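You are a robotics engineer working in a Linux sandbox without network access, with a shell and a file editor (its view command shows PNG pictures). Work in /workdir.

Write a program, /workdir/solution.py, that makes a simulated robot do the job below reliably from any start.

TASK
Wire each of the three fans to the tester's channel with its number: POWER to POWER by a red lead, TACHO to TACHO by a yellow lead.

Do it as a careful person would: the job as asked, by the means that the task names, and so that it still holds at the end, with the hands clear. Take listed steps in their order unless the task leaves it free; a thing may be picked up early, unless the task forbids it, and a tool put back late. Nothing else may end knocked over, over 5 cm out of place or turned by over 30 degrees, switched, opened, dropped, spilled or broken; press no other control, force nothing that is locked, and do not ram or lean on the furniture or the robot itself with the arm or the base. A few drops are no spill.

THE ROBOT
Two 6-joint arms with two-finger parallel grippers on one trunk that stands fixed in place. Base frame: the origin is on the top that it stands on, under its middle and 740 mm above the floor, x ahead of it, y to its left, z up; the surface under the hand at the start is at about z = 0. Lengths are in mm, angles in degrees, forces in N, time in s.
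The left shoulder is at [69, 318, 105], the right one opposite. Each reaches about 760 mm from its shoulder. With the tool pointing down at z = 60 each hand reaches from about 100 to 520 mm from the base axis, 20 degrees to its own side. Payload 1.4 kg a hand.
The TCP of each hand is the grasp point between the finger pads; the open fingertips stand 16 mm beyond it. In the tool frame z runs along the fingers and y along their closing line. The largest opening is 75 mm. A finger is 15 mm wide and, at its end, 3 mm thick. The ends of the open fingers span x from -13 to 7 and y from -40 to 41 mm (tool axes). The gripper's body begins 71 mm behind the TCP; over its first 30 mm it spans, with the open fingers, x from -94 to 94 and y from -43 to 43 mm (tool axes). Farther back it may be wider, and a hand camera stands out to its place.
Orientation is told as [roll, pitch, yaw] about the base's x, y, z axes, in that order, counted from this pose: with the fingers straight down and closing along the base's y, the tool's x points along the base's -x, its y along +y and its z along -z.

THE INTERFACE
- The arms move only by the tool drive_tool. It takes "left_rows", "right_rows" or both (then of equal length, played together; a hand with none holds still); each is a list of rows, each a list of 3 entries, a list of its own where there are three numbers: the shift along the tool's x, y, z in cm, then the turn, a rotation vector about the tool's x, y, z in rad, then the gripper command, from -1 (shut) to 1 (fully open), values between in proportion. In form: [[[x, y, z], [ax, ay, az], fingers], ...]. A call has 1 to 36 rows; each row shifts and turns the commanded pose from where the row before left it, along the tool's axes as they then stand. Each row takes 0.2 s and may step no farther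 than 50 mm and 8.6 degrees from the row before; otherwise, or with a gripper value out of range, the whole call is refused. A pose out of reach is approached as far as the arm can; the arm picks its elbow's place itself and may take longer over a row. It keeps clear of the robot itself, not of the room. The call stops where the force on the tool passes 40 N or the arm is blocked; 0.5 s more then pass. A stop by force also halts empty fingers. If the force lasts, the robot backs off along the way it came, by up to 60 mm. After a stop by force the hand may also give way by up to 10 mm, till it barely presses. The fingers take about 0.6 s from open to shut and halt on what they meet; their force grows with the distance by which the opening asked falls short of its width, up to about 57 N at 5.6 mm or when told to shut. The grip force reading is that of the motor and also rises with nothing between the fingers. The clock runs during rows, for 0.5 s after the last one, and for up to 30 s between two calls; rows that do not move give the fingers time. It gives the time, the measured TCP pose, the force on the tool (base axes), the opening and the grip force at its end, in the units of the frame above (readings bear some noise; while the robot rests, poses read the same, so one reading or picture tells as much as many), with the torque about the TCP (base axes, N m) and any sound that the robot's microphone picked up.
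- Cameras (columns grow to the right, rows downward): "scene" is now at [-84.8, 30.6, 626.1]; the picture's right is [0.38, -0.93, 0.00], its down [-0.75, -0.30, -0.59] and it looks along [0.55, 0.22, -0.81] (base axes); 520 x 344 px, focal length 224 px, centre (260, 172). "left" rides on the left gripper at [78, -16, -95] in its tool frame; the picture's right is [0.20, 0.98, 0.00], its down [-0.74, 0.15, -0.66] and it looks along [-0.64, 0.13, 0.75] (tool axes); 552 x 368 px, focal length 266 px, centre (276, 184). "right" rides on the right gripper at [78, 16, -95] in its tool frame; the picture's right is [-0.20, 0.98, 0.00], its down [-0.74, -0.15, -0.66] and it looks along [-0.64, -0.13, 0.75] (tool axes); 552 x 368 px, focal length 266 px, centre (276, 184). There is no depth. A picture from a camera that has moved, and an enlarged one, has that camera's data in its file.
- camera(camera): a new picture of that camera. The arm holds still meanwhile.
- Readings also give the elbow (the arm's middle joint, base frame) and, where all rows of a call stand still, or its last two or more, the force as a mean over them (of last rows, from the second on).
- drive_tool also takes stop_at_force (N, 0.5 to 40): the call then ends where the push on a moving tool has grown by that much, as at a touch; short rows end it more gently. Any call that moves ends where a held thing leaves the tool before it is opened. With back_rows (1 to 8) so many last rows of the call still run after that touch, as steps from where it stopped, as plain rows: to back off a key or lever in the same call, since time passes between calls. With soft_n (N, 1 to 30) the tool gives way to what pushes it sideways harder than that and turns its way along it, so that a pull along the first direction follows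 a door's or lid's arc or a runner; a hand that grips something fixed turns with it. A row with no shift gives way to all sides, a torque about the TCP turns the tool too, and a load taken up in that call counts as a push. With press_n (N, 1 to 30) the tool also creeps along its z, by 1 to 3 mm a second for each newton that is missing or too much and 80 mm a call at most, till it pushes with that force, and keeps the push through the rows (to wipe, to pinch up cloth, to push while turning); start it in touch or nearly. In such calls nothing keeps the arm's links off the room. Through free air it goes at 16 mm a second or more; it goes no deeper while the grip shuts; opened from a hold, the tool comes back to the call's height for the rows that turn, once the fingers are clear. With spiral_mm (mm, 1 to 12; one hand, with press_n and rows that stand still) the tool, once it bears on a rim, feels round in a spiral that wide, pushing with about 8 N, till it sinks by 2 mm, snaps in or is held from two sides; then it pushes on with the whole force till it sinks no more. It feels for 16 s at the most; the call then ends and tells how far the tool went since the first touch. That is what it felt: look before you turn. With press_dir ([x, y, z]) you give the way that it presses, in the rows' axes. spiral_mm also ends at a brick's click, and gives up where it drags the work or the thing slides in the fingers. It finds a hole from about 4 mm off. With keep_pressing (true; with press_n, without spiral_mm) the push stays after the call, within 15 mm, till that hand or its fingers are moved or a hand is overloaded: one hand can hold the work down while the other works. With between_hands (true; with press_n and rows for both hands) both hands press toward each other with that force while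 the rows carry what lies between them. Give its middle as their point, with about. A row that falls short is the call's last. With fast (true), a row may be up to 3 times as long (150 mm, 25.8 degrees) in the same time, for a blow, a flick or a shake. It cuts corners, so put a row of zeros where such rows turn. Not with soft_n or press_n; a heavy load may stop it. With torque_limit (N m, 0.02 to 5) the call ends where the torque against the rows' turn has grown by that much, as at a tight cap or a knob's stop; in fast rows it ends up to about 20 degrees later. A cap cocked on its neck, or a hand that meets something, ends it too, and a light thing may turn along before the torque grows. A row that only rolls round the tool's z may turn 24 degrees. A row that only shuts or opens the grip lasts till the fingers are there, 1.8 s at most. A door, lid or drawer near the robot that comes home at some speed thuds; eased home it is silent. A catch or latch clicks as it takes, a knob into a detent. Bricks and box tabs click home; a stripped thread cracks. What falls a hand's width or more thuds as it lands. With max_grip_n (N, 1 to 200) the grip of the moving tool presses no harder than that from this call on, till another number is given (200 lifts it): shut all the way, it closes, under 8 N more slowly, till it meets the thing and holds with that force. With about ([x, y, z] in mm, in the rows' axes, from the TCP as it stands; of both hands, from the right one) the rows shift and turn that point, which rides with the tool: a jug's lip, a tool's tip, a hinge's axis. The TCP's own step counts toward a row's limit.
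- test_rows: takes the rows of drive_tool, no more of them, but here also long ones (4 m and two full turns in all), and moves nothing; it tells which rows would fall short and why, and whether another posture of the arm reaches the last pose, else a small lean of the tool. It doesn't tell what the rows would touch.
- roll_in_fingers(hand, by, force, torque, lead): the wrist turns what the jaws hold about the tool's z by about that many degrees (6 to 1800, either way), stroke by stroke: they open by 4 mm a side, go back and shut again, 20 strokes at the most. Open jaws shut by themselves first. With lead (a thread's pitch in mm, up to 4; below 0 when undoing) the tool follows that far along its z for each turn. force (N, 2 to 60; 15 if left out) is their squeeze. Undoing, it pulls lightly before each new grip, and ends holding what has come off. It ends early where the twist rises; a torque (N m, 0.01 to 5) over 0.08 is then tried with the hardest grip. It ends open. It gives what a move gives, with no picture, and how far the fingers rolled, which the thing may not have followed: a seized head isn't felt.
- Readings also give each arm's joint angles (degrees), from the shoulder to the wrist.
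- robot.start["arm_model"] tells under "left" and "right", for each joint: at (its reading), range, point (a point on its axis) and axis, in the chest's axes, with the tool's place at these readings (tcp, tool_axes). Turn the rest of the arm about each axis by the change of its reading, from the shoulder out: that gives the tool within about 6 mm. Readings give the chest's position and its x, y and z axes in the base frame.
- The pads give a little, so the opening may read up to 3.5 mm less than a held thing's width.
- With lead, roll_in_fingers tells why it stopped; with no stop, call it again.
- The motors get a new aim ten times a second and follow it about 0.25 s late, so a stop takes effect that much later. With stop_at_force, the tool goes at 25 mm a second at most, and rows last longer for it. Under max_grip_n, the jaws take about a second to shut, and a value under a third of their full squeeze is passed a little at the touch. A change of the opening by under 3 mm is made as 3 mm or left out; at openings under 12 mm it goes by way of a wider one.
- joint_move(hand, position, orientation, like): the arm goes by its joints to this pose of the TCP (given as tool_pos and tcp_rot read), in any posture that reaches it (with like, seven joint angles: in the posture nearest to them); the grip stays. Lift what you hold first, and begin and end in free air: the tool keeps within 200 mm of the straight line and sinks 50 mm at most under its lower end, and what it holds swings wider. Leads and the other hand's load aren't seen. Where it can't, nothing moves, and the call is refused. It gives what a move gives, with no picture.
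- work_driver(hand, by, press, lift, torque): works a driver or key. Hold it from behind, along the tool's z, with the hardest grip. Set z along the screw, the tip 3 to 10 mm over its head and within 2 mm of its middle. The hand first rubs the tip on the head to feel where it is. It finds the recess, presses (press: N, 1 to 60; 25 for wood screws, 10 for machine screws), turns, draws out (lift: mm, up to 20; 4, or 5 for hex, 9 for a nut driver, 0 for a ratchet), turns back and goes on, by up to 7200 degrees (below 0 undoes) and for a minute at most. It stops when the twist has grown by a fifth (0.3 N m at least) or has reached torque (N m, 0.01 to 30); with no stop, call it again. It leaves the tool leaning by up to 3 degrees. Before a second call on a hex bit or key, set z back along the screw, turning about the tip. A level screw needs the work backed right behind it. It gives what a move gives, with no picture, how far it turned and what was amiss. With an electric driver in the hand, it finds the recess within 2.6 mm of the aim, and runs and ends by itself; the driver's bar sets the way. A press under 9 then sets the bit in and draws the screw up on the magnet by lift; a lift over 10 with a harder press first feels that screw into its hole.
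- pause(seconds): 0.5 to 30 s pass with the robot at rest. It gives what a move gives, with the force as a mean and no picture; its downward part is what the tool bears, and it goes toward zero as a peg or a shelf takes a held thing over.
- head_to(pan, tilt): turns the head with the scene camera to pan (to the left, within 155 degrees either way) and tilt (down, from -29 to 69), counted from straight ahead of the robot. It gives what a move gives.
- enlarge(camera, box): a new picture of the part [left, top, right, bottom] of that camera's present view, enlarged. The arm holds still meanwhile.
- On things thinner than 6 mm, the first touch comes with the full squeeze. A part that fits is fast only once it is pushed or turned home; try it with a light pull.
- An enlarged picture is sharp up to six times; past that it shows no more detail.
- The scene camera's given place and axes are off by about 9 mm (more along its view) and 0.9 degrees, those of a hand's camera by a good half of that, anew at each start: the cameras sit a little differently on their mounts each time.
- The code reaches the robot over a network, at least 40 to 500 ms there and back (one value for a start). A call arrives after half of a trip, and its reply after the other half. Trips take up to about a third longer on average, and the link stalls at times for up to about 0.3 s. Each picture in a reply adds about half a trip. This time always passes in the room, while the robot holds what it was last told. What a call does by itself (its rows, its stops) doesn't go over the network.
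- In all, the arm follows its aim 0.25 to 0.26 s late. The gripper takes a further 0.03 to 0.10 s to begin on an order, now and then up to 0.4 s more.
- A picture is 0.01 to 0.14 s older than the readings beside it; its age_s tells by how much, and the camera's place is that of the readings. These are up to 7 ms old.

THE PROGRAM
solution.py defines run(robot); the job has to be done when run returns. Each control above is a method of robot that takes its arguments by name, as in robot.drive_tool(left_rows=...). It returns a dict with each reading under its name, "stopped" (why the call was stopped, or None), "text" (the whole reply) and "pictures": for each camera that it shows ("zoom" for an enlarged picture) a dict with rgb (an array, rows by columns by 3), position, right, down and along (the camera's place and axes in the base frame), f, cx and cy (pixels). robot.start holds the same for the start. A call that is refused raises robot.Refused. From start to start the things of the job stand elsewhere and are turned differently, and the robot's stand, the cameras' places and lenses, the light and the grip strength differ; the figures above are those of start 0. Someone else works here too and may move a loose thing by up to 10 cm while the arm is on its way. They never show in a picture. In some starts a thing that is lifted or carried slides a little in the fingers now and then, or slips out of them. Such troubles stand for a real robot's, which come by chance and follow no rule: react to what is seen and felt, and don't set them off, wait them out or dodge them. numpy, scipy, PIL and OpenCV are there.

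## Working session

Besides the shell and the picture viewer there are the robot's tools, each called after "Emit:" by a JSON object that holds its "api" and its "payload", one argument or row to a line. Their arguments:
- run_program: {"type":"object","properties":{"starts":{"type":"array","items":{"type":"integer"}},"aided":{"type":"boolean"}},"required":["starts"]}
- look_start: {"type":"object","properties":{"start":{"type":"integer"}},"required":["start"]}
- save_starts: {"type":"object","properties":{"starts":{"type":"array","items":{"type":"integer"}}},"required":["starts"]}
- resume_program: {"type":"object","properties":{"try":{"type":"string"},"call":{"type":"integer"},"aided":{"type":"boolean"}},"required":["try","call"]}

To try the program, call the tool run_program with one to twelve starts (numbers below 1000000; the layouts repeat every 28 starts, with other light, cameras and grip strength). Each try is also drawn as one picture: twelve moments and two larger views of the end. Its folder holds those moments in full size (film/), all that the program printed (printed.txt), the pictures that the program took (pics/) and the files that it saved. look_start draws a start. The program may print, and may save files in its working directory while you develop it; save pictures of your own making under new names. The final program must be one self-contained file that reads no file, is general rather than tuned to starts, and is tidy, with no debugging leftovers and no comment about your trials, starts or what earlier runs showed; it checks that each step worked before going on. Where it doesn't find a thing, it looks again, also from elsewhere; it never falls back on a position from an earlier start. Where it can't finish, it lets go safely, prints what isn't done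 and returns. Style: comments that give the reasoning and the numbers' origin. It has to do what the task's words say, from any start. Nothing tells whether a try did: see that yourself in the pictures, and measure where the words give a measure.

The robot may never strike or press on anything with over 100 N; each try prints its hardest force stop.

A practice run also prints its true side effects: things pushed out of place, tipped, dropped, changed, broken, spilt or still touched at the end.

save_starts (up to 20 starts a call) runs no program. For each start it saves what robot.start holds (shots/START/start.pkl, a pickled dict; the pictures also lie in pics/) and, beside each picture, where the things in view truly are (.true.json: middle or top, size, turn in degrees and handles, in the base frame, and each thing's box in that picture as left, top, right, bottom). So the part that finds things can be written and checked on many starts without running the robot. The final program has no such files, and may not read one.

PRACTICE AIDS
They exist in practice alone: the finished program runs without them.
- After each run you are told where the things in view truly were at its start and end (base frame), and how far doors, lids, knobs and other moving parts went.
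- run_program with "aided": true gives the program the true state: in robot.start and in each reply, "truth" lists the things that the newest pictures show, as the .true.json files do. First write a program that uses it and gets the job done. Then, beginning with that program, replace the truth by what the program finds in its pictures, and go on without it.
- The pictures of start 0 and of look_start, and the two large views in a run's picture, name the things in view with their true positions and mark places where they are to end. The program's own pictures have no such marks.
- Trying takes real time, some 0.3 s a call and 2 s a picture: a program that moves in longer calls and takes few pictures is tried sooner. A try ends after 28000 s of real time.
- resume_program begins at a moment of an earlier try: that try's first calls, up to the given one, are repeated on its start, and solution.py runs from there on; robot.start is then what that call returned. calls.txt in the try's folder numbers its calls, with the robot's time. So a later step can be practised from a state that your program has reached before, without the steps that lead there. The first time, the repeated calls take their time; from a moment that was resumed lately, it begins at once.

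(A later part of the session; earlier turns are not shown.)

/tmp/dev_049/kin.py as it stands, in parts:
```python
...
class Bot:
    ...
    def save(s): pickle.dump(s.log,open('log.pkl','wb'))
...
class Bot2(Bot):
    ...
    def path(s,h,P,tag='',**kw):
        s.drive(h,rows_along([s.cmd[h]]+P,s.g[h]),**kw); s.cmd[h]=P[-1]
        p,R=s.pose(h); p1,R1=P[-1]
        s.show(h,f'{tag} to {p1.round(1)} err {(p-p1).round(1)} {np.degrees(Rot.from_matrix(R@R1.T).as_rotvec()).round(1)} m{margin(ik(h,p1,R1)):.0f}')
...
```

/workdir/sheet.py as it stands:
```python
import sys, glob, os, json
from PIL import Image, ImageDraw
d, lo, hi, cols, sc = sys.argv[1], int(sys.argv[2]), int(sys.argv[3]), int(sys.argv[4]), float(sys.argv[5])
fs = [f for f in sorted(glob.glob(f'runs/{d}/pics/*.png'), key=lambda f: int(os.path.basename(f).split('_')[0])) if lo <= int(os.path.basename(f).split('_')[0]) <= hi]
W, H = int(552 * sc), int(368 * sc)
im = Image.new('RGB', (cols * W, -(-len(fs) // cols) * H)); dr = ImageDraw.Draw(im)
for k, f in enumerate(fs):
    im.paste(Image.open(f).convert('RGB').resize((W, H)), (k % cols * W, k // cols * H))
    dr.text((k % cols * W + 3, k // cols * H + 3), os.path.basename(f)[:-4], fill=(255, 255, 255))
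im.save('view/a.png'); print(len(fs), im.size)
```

View /workdir/view/b.png

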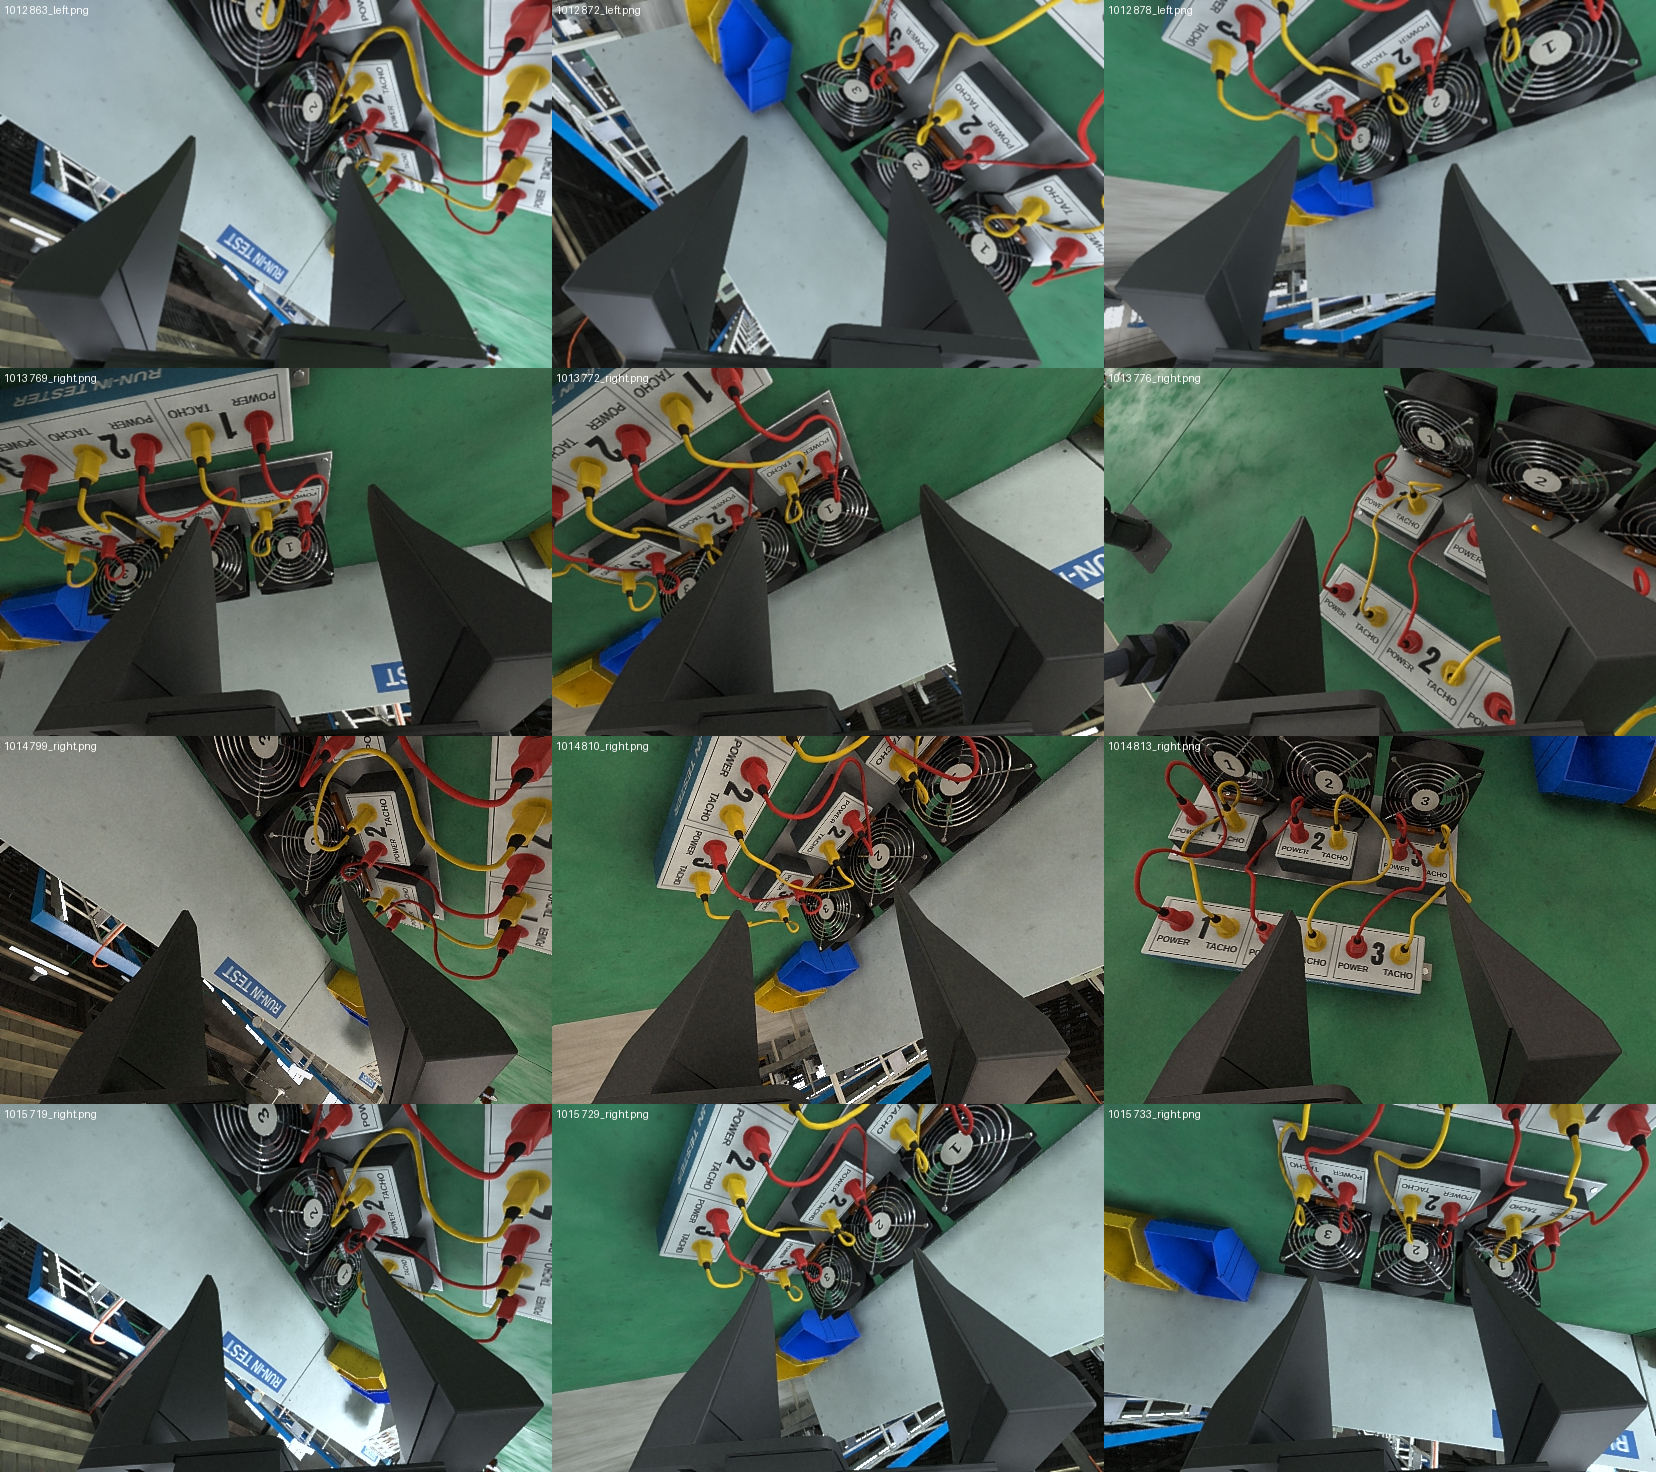

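View /workdir/view/c.png

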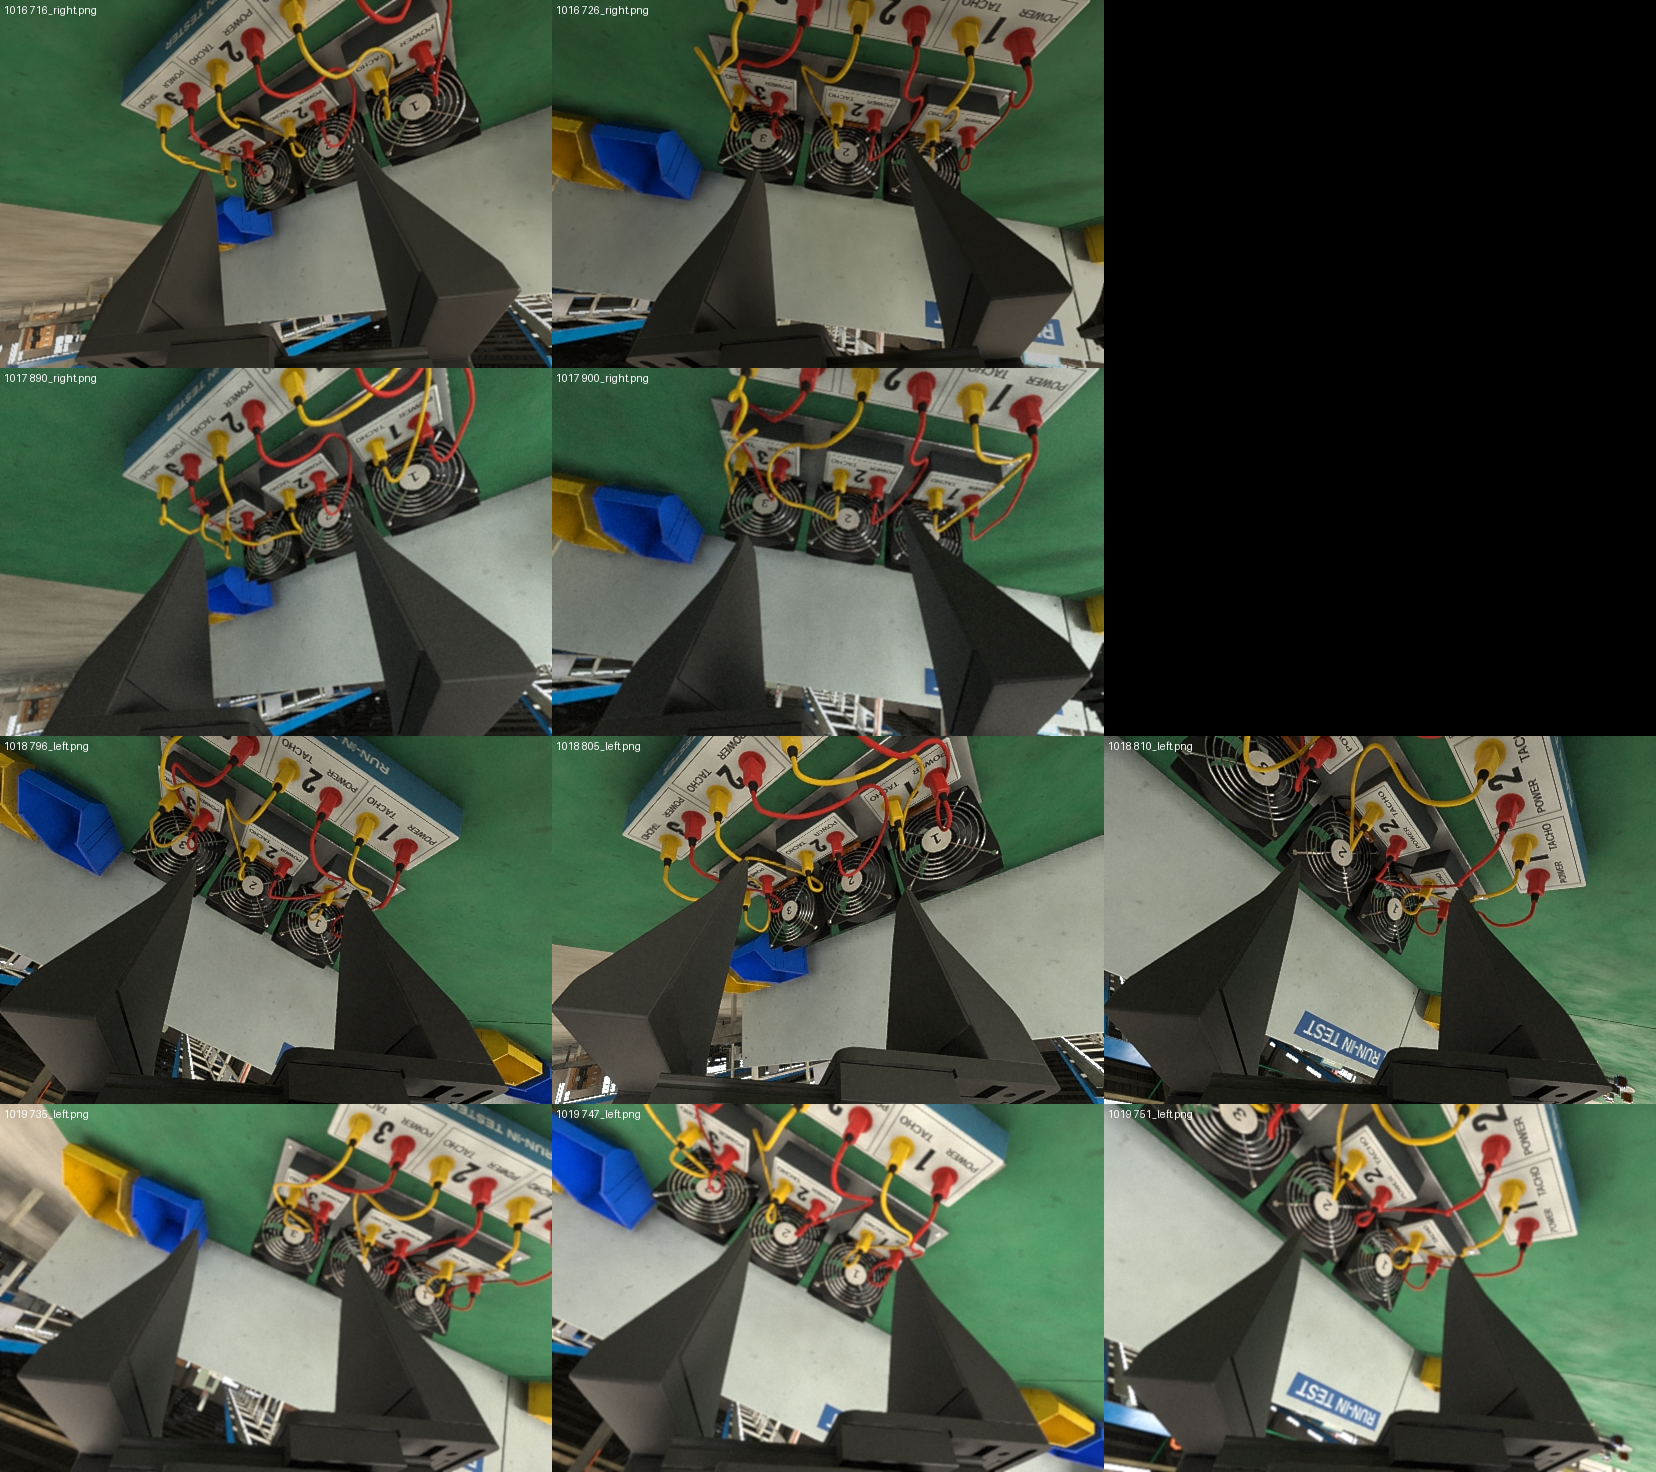

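View /workdir/view/a.png

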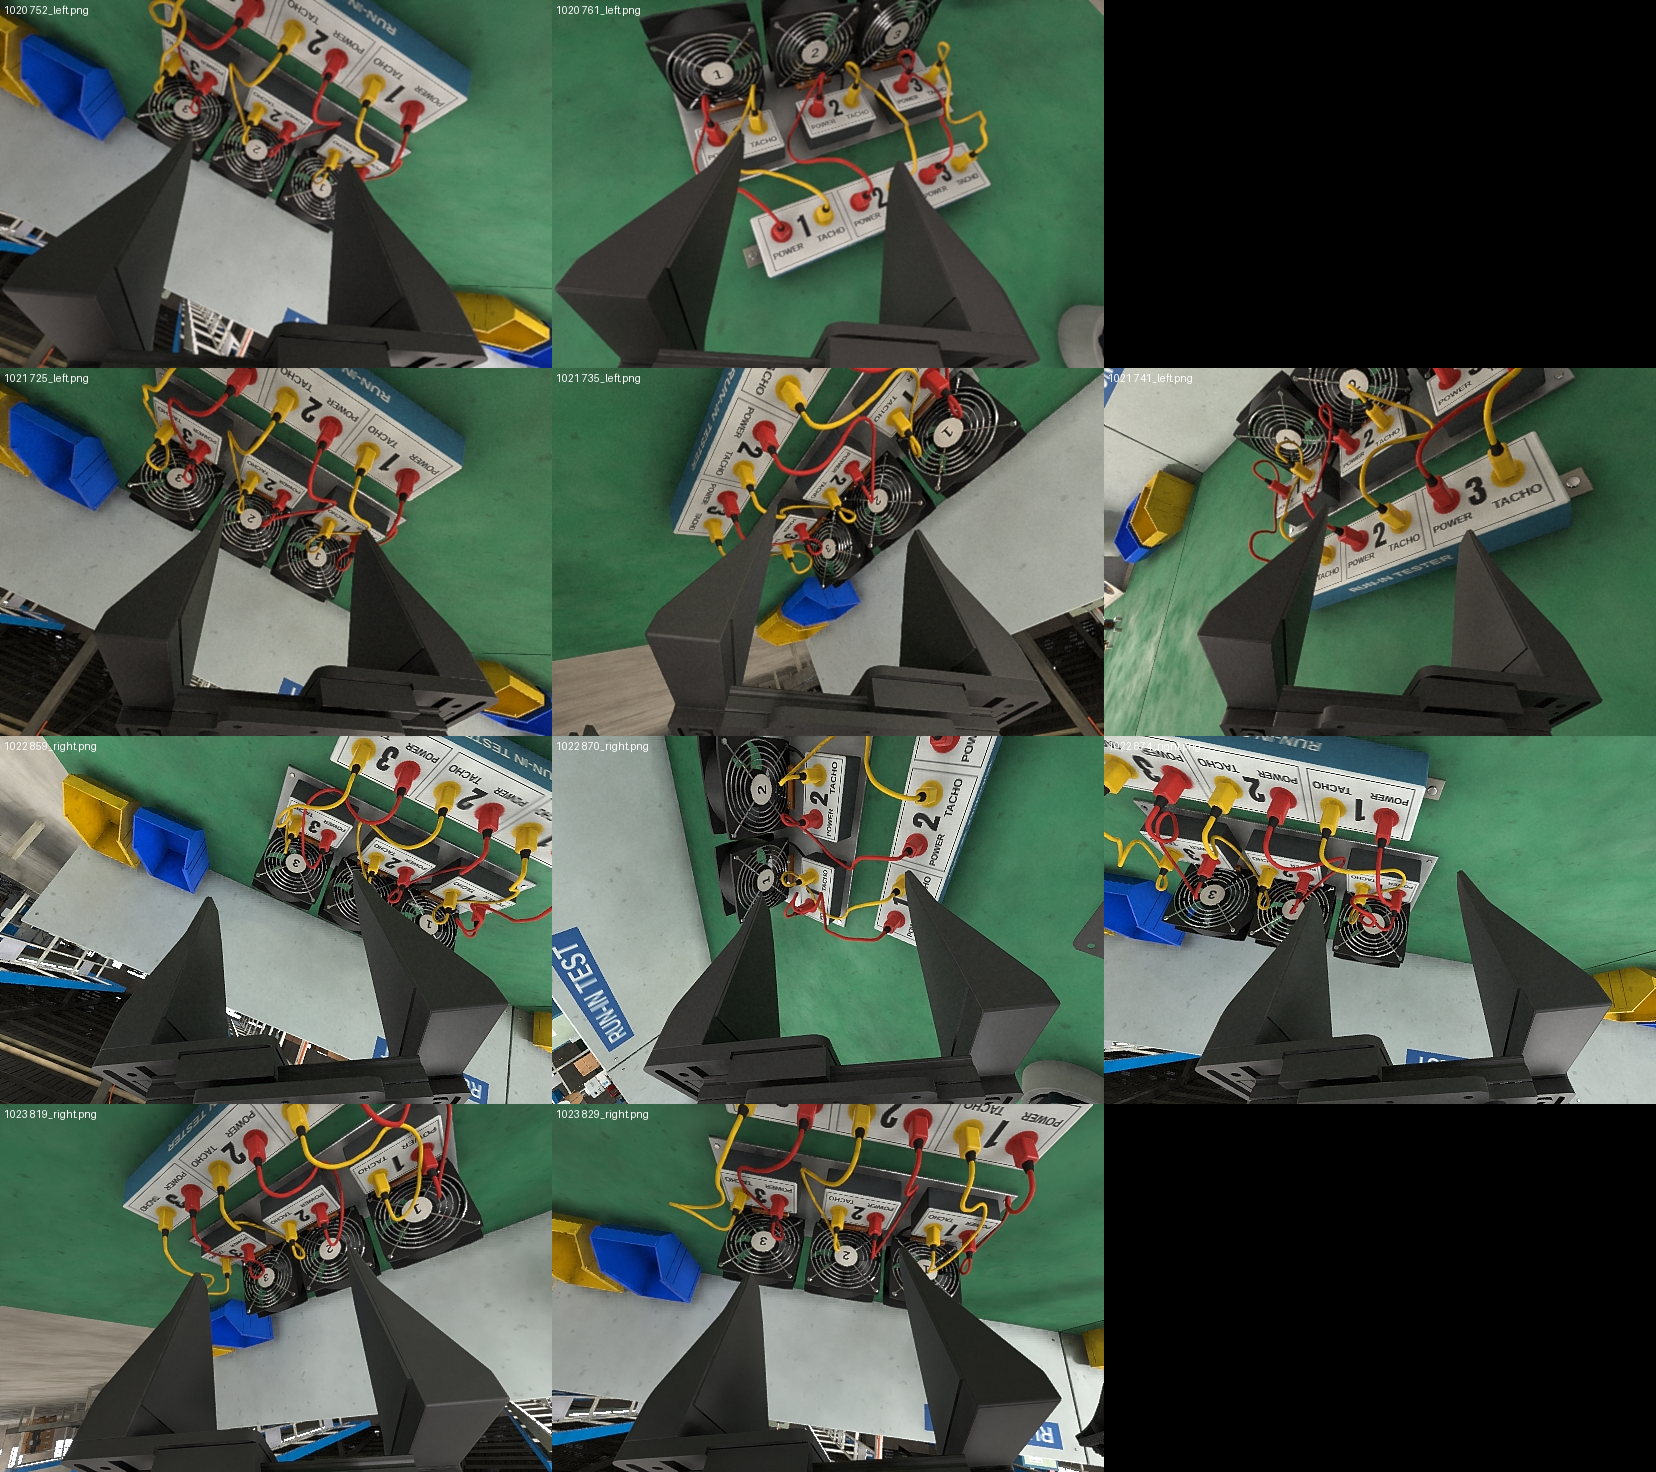

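```bash
cd /workdir; cat > endzooms.py <<'EOF'
import sys, glob, os
from PIL import Image, ImageDraw
rows = []
for d in sys.argv[1:]:
    fs = sorted(glob.glob(f'runs/{d}/pics/*.png'), key=lambda f: int(os.path.basename(f).split('_')[0]))
    zs = []
    for a, b in zip(fs[::-1][1:], fs[::-1]):
        if 'zoom' in b: zs.append(b)
        if 'zoom' not in a and 'zoom' not in b and zs: break
    rows.append((d, zs[::-1]))
S, C = 170, 10
n = sum(-(-len(z) // C) for _, z in rows)
im = Image.new('RGB', (C * S, n * S)); dr = ImageDraw.Draw(im); r = 0
for d, zs in rows:
    for k, f in enumerate(zs):
        p = Image.open(f).convert('RGB'); w, h = p.size
        im.paste(p.crop((w // 2 - h // 2, 0, w // 2 + h // 2, h)).resize((S, S)), (k % C * S, (r + k // C) * S))
        dr.text((k % C * S + 2, (r + k // C) * S + 2), d[-4:] + ' ' + os.path.basename(f)[:-9], fill=(0, 255, 255))
    r += -(-len(zs) // C)
im.save('view/a.png'); print(im.size)
EOF
python3 endzooms.py 051_start1013 051_start1015 051_start1022 050_start1003 050_start1011
```

```text
(1700, 1530)
```

View /workdir/view/a.png

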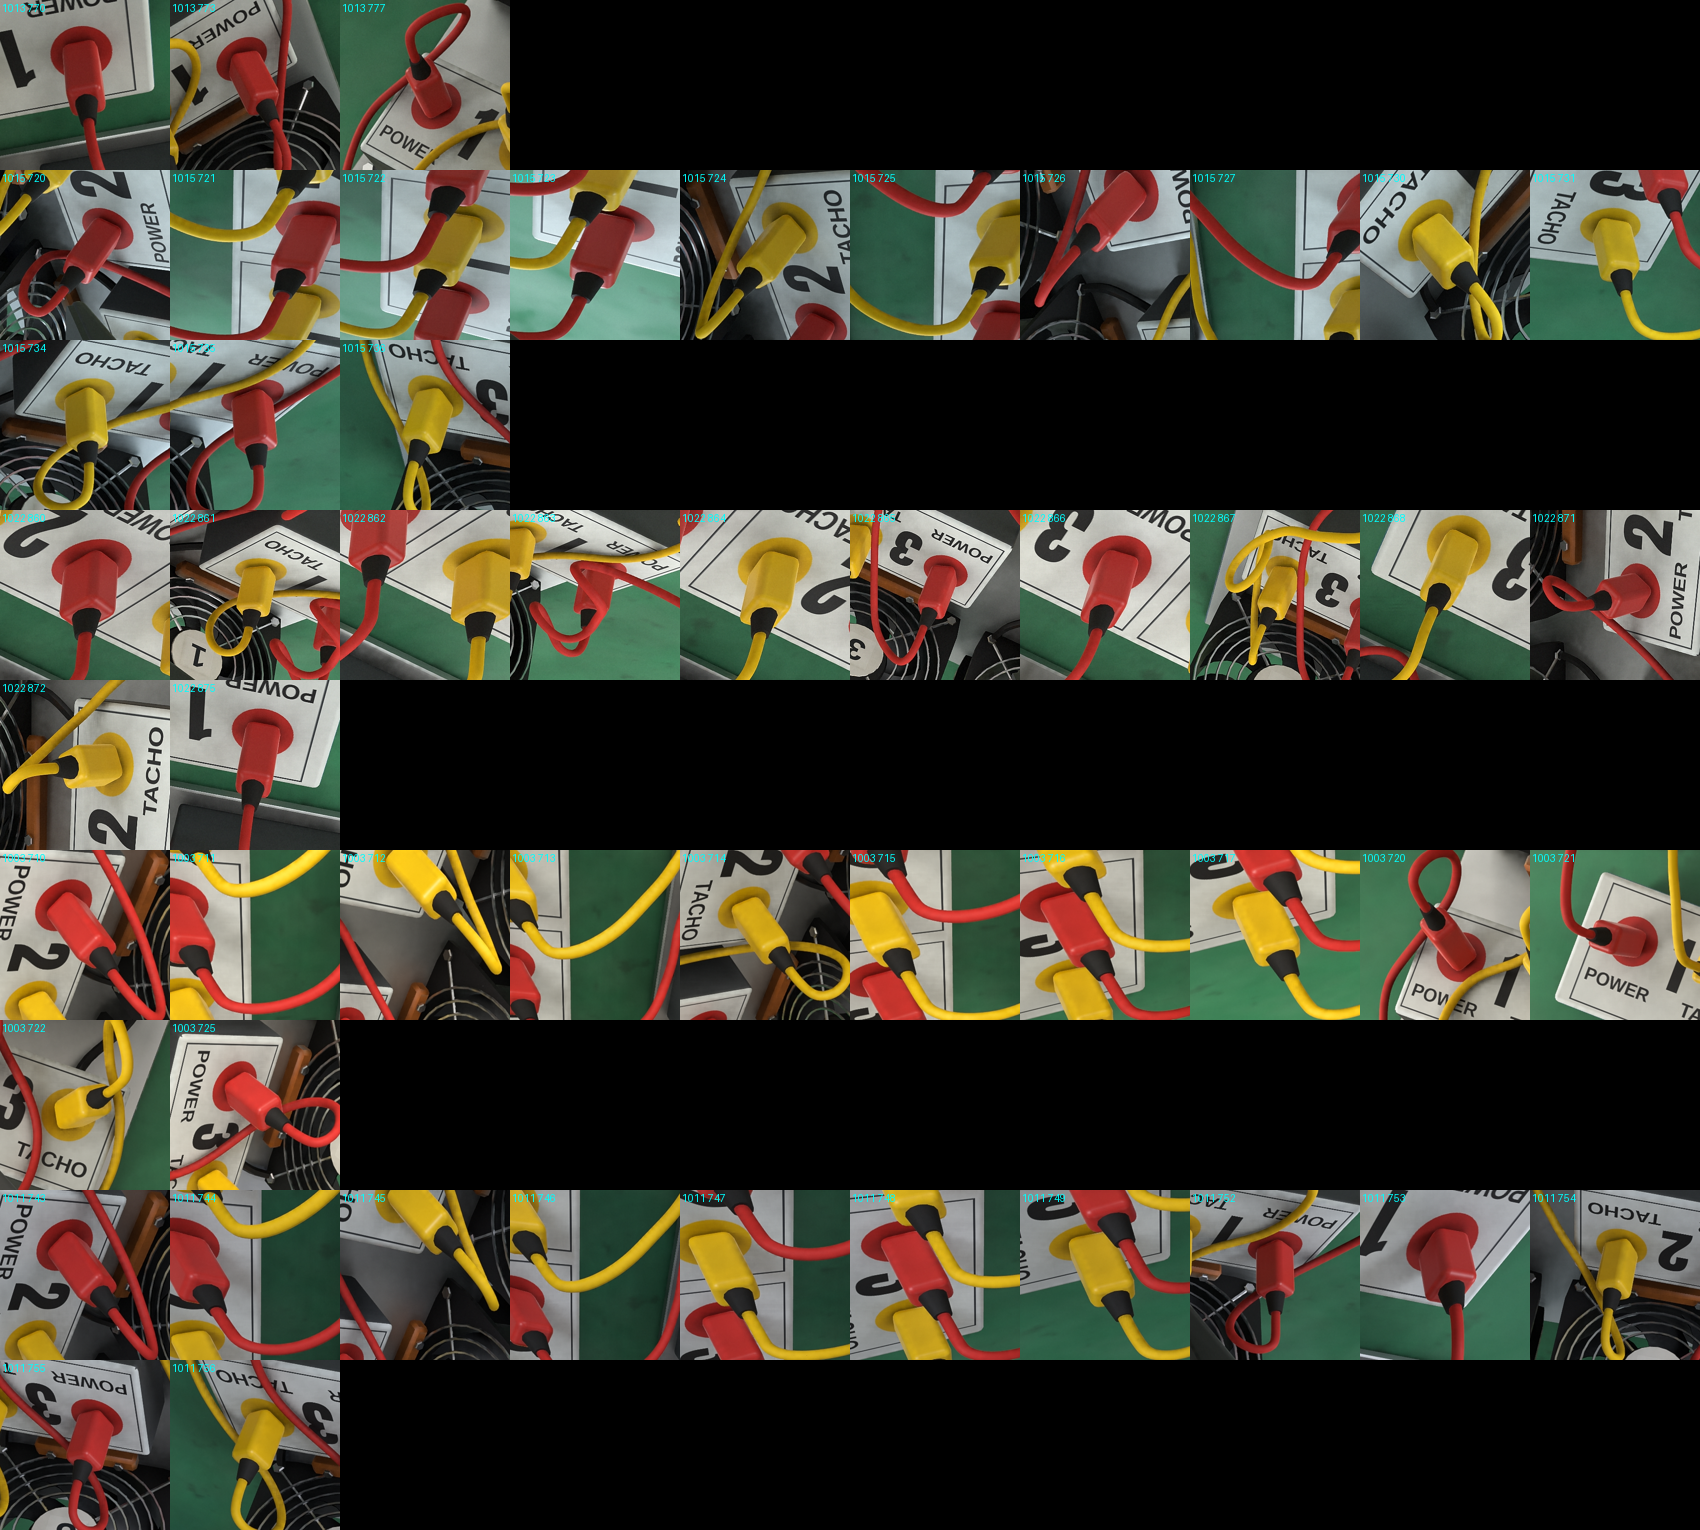

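```bash
cd /workdir; python3 sheet.py 051_start1013 745 780 7 0.45
```

```text
22 (1736, 660)
```

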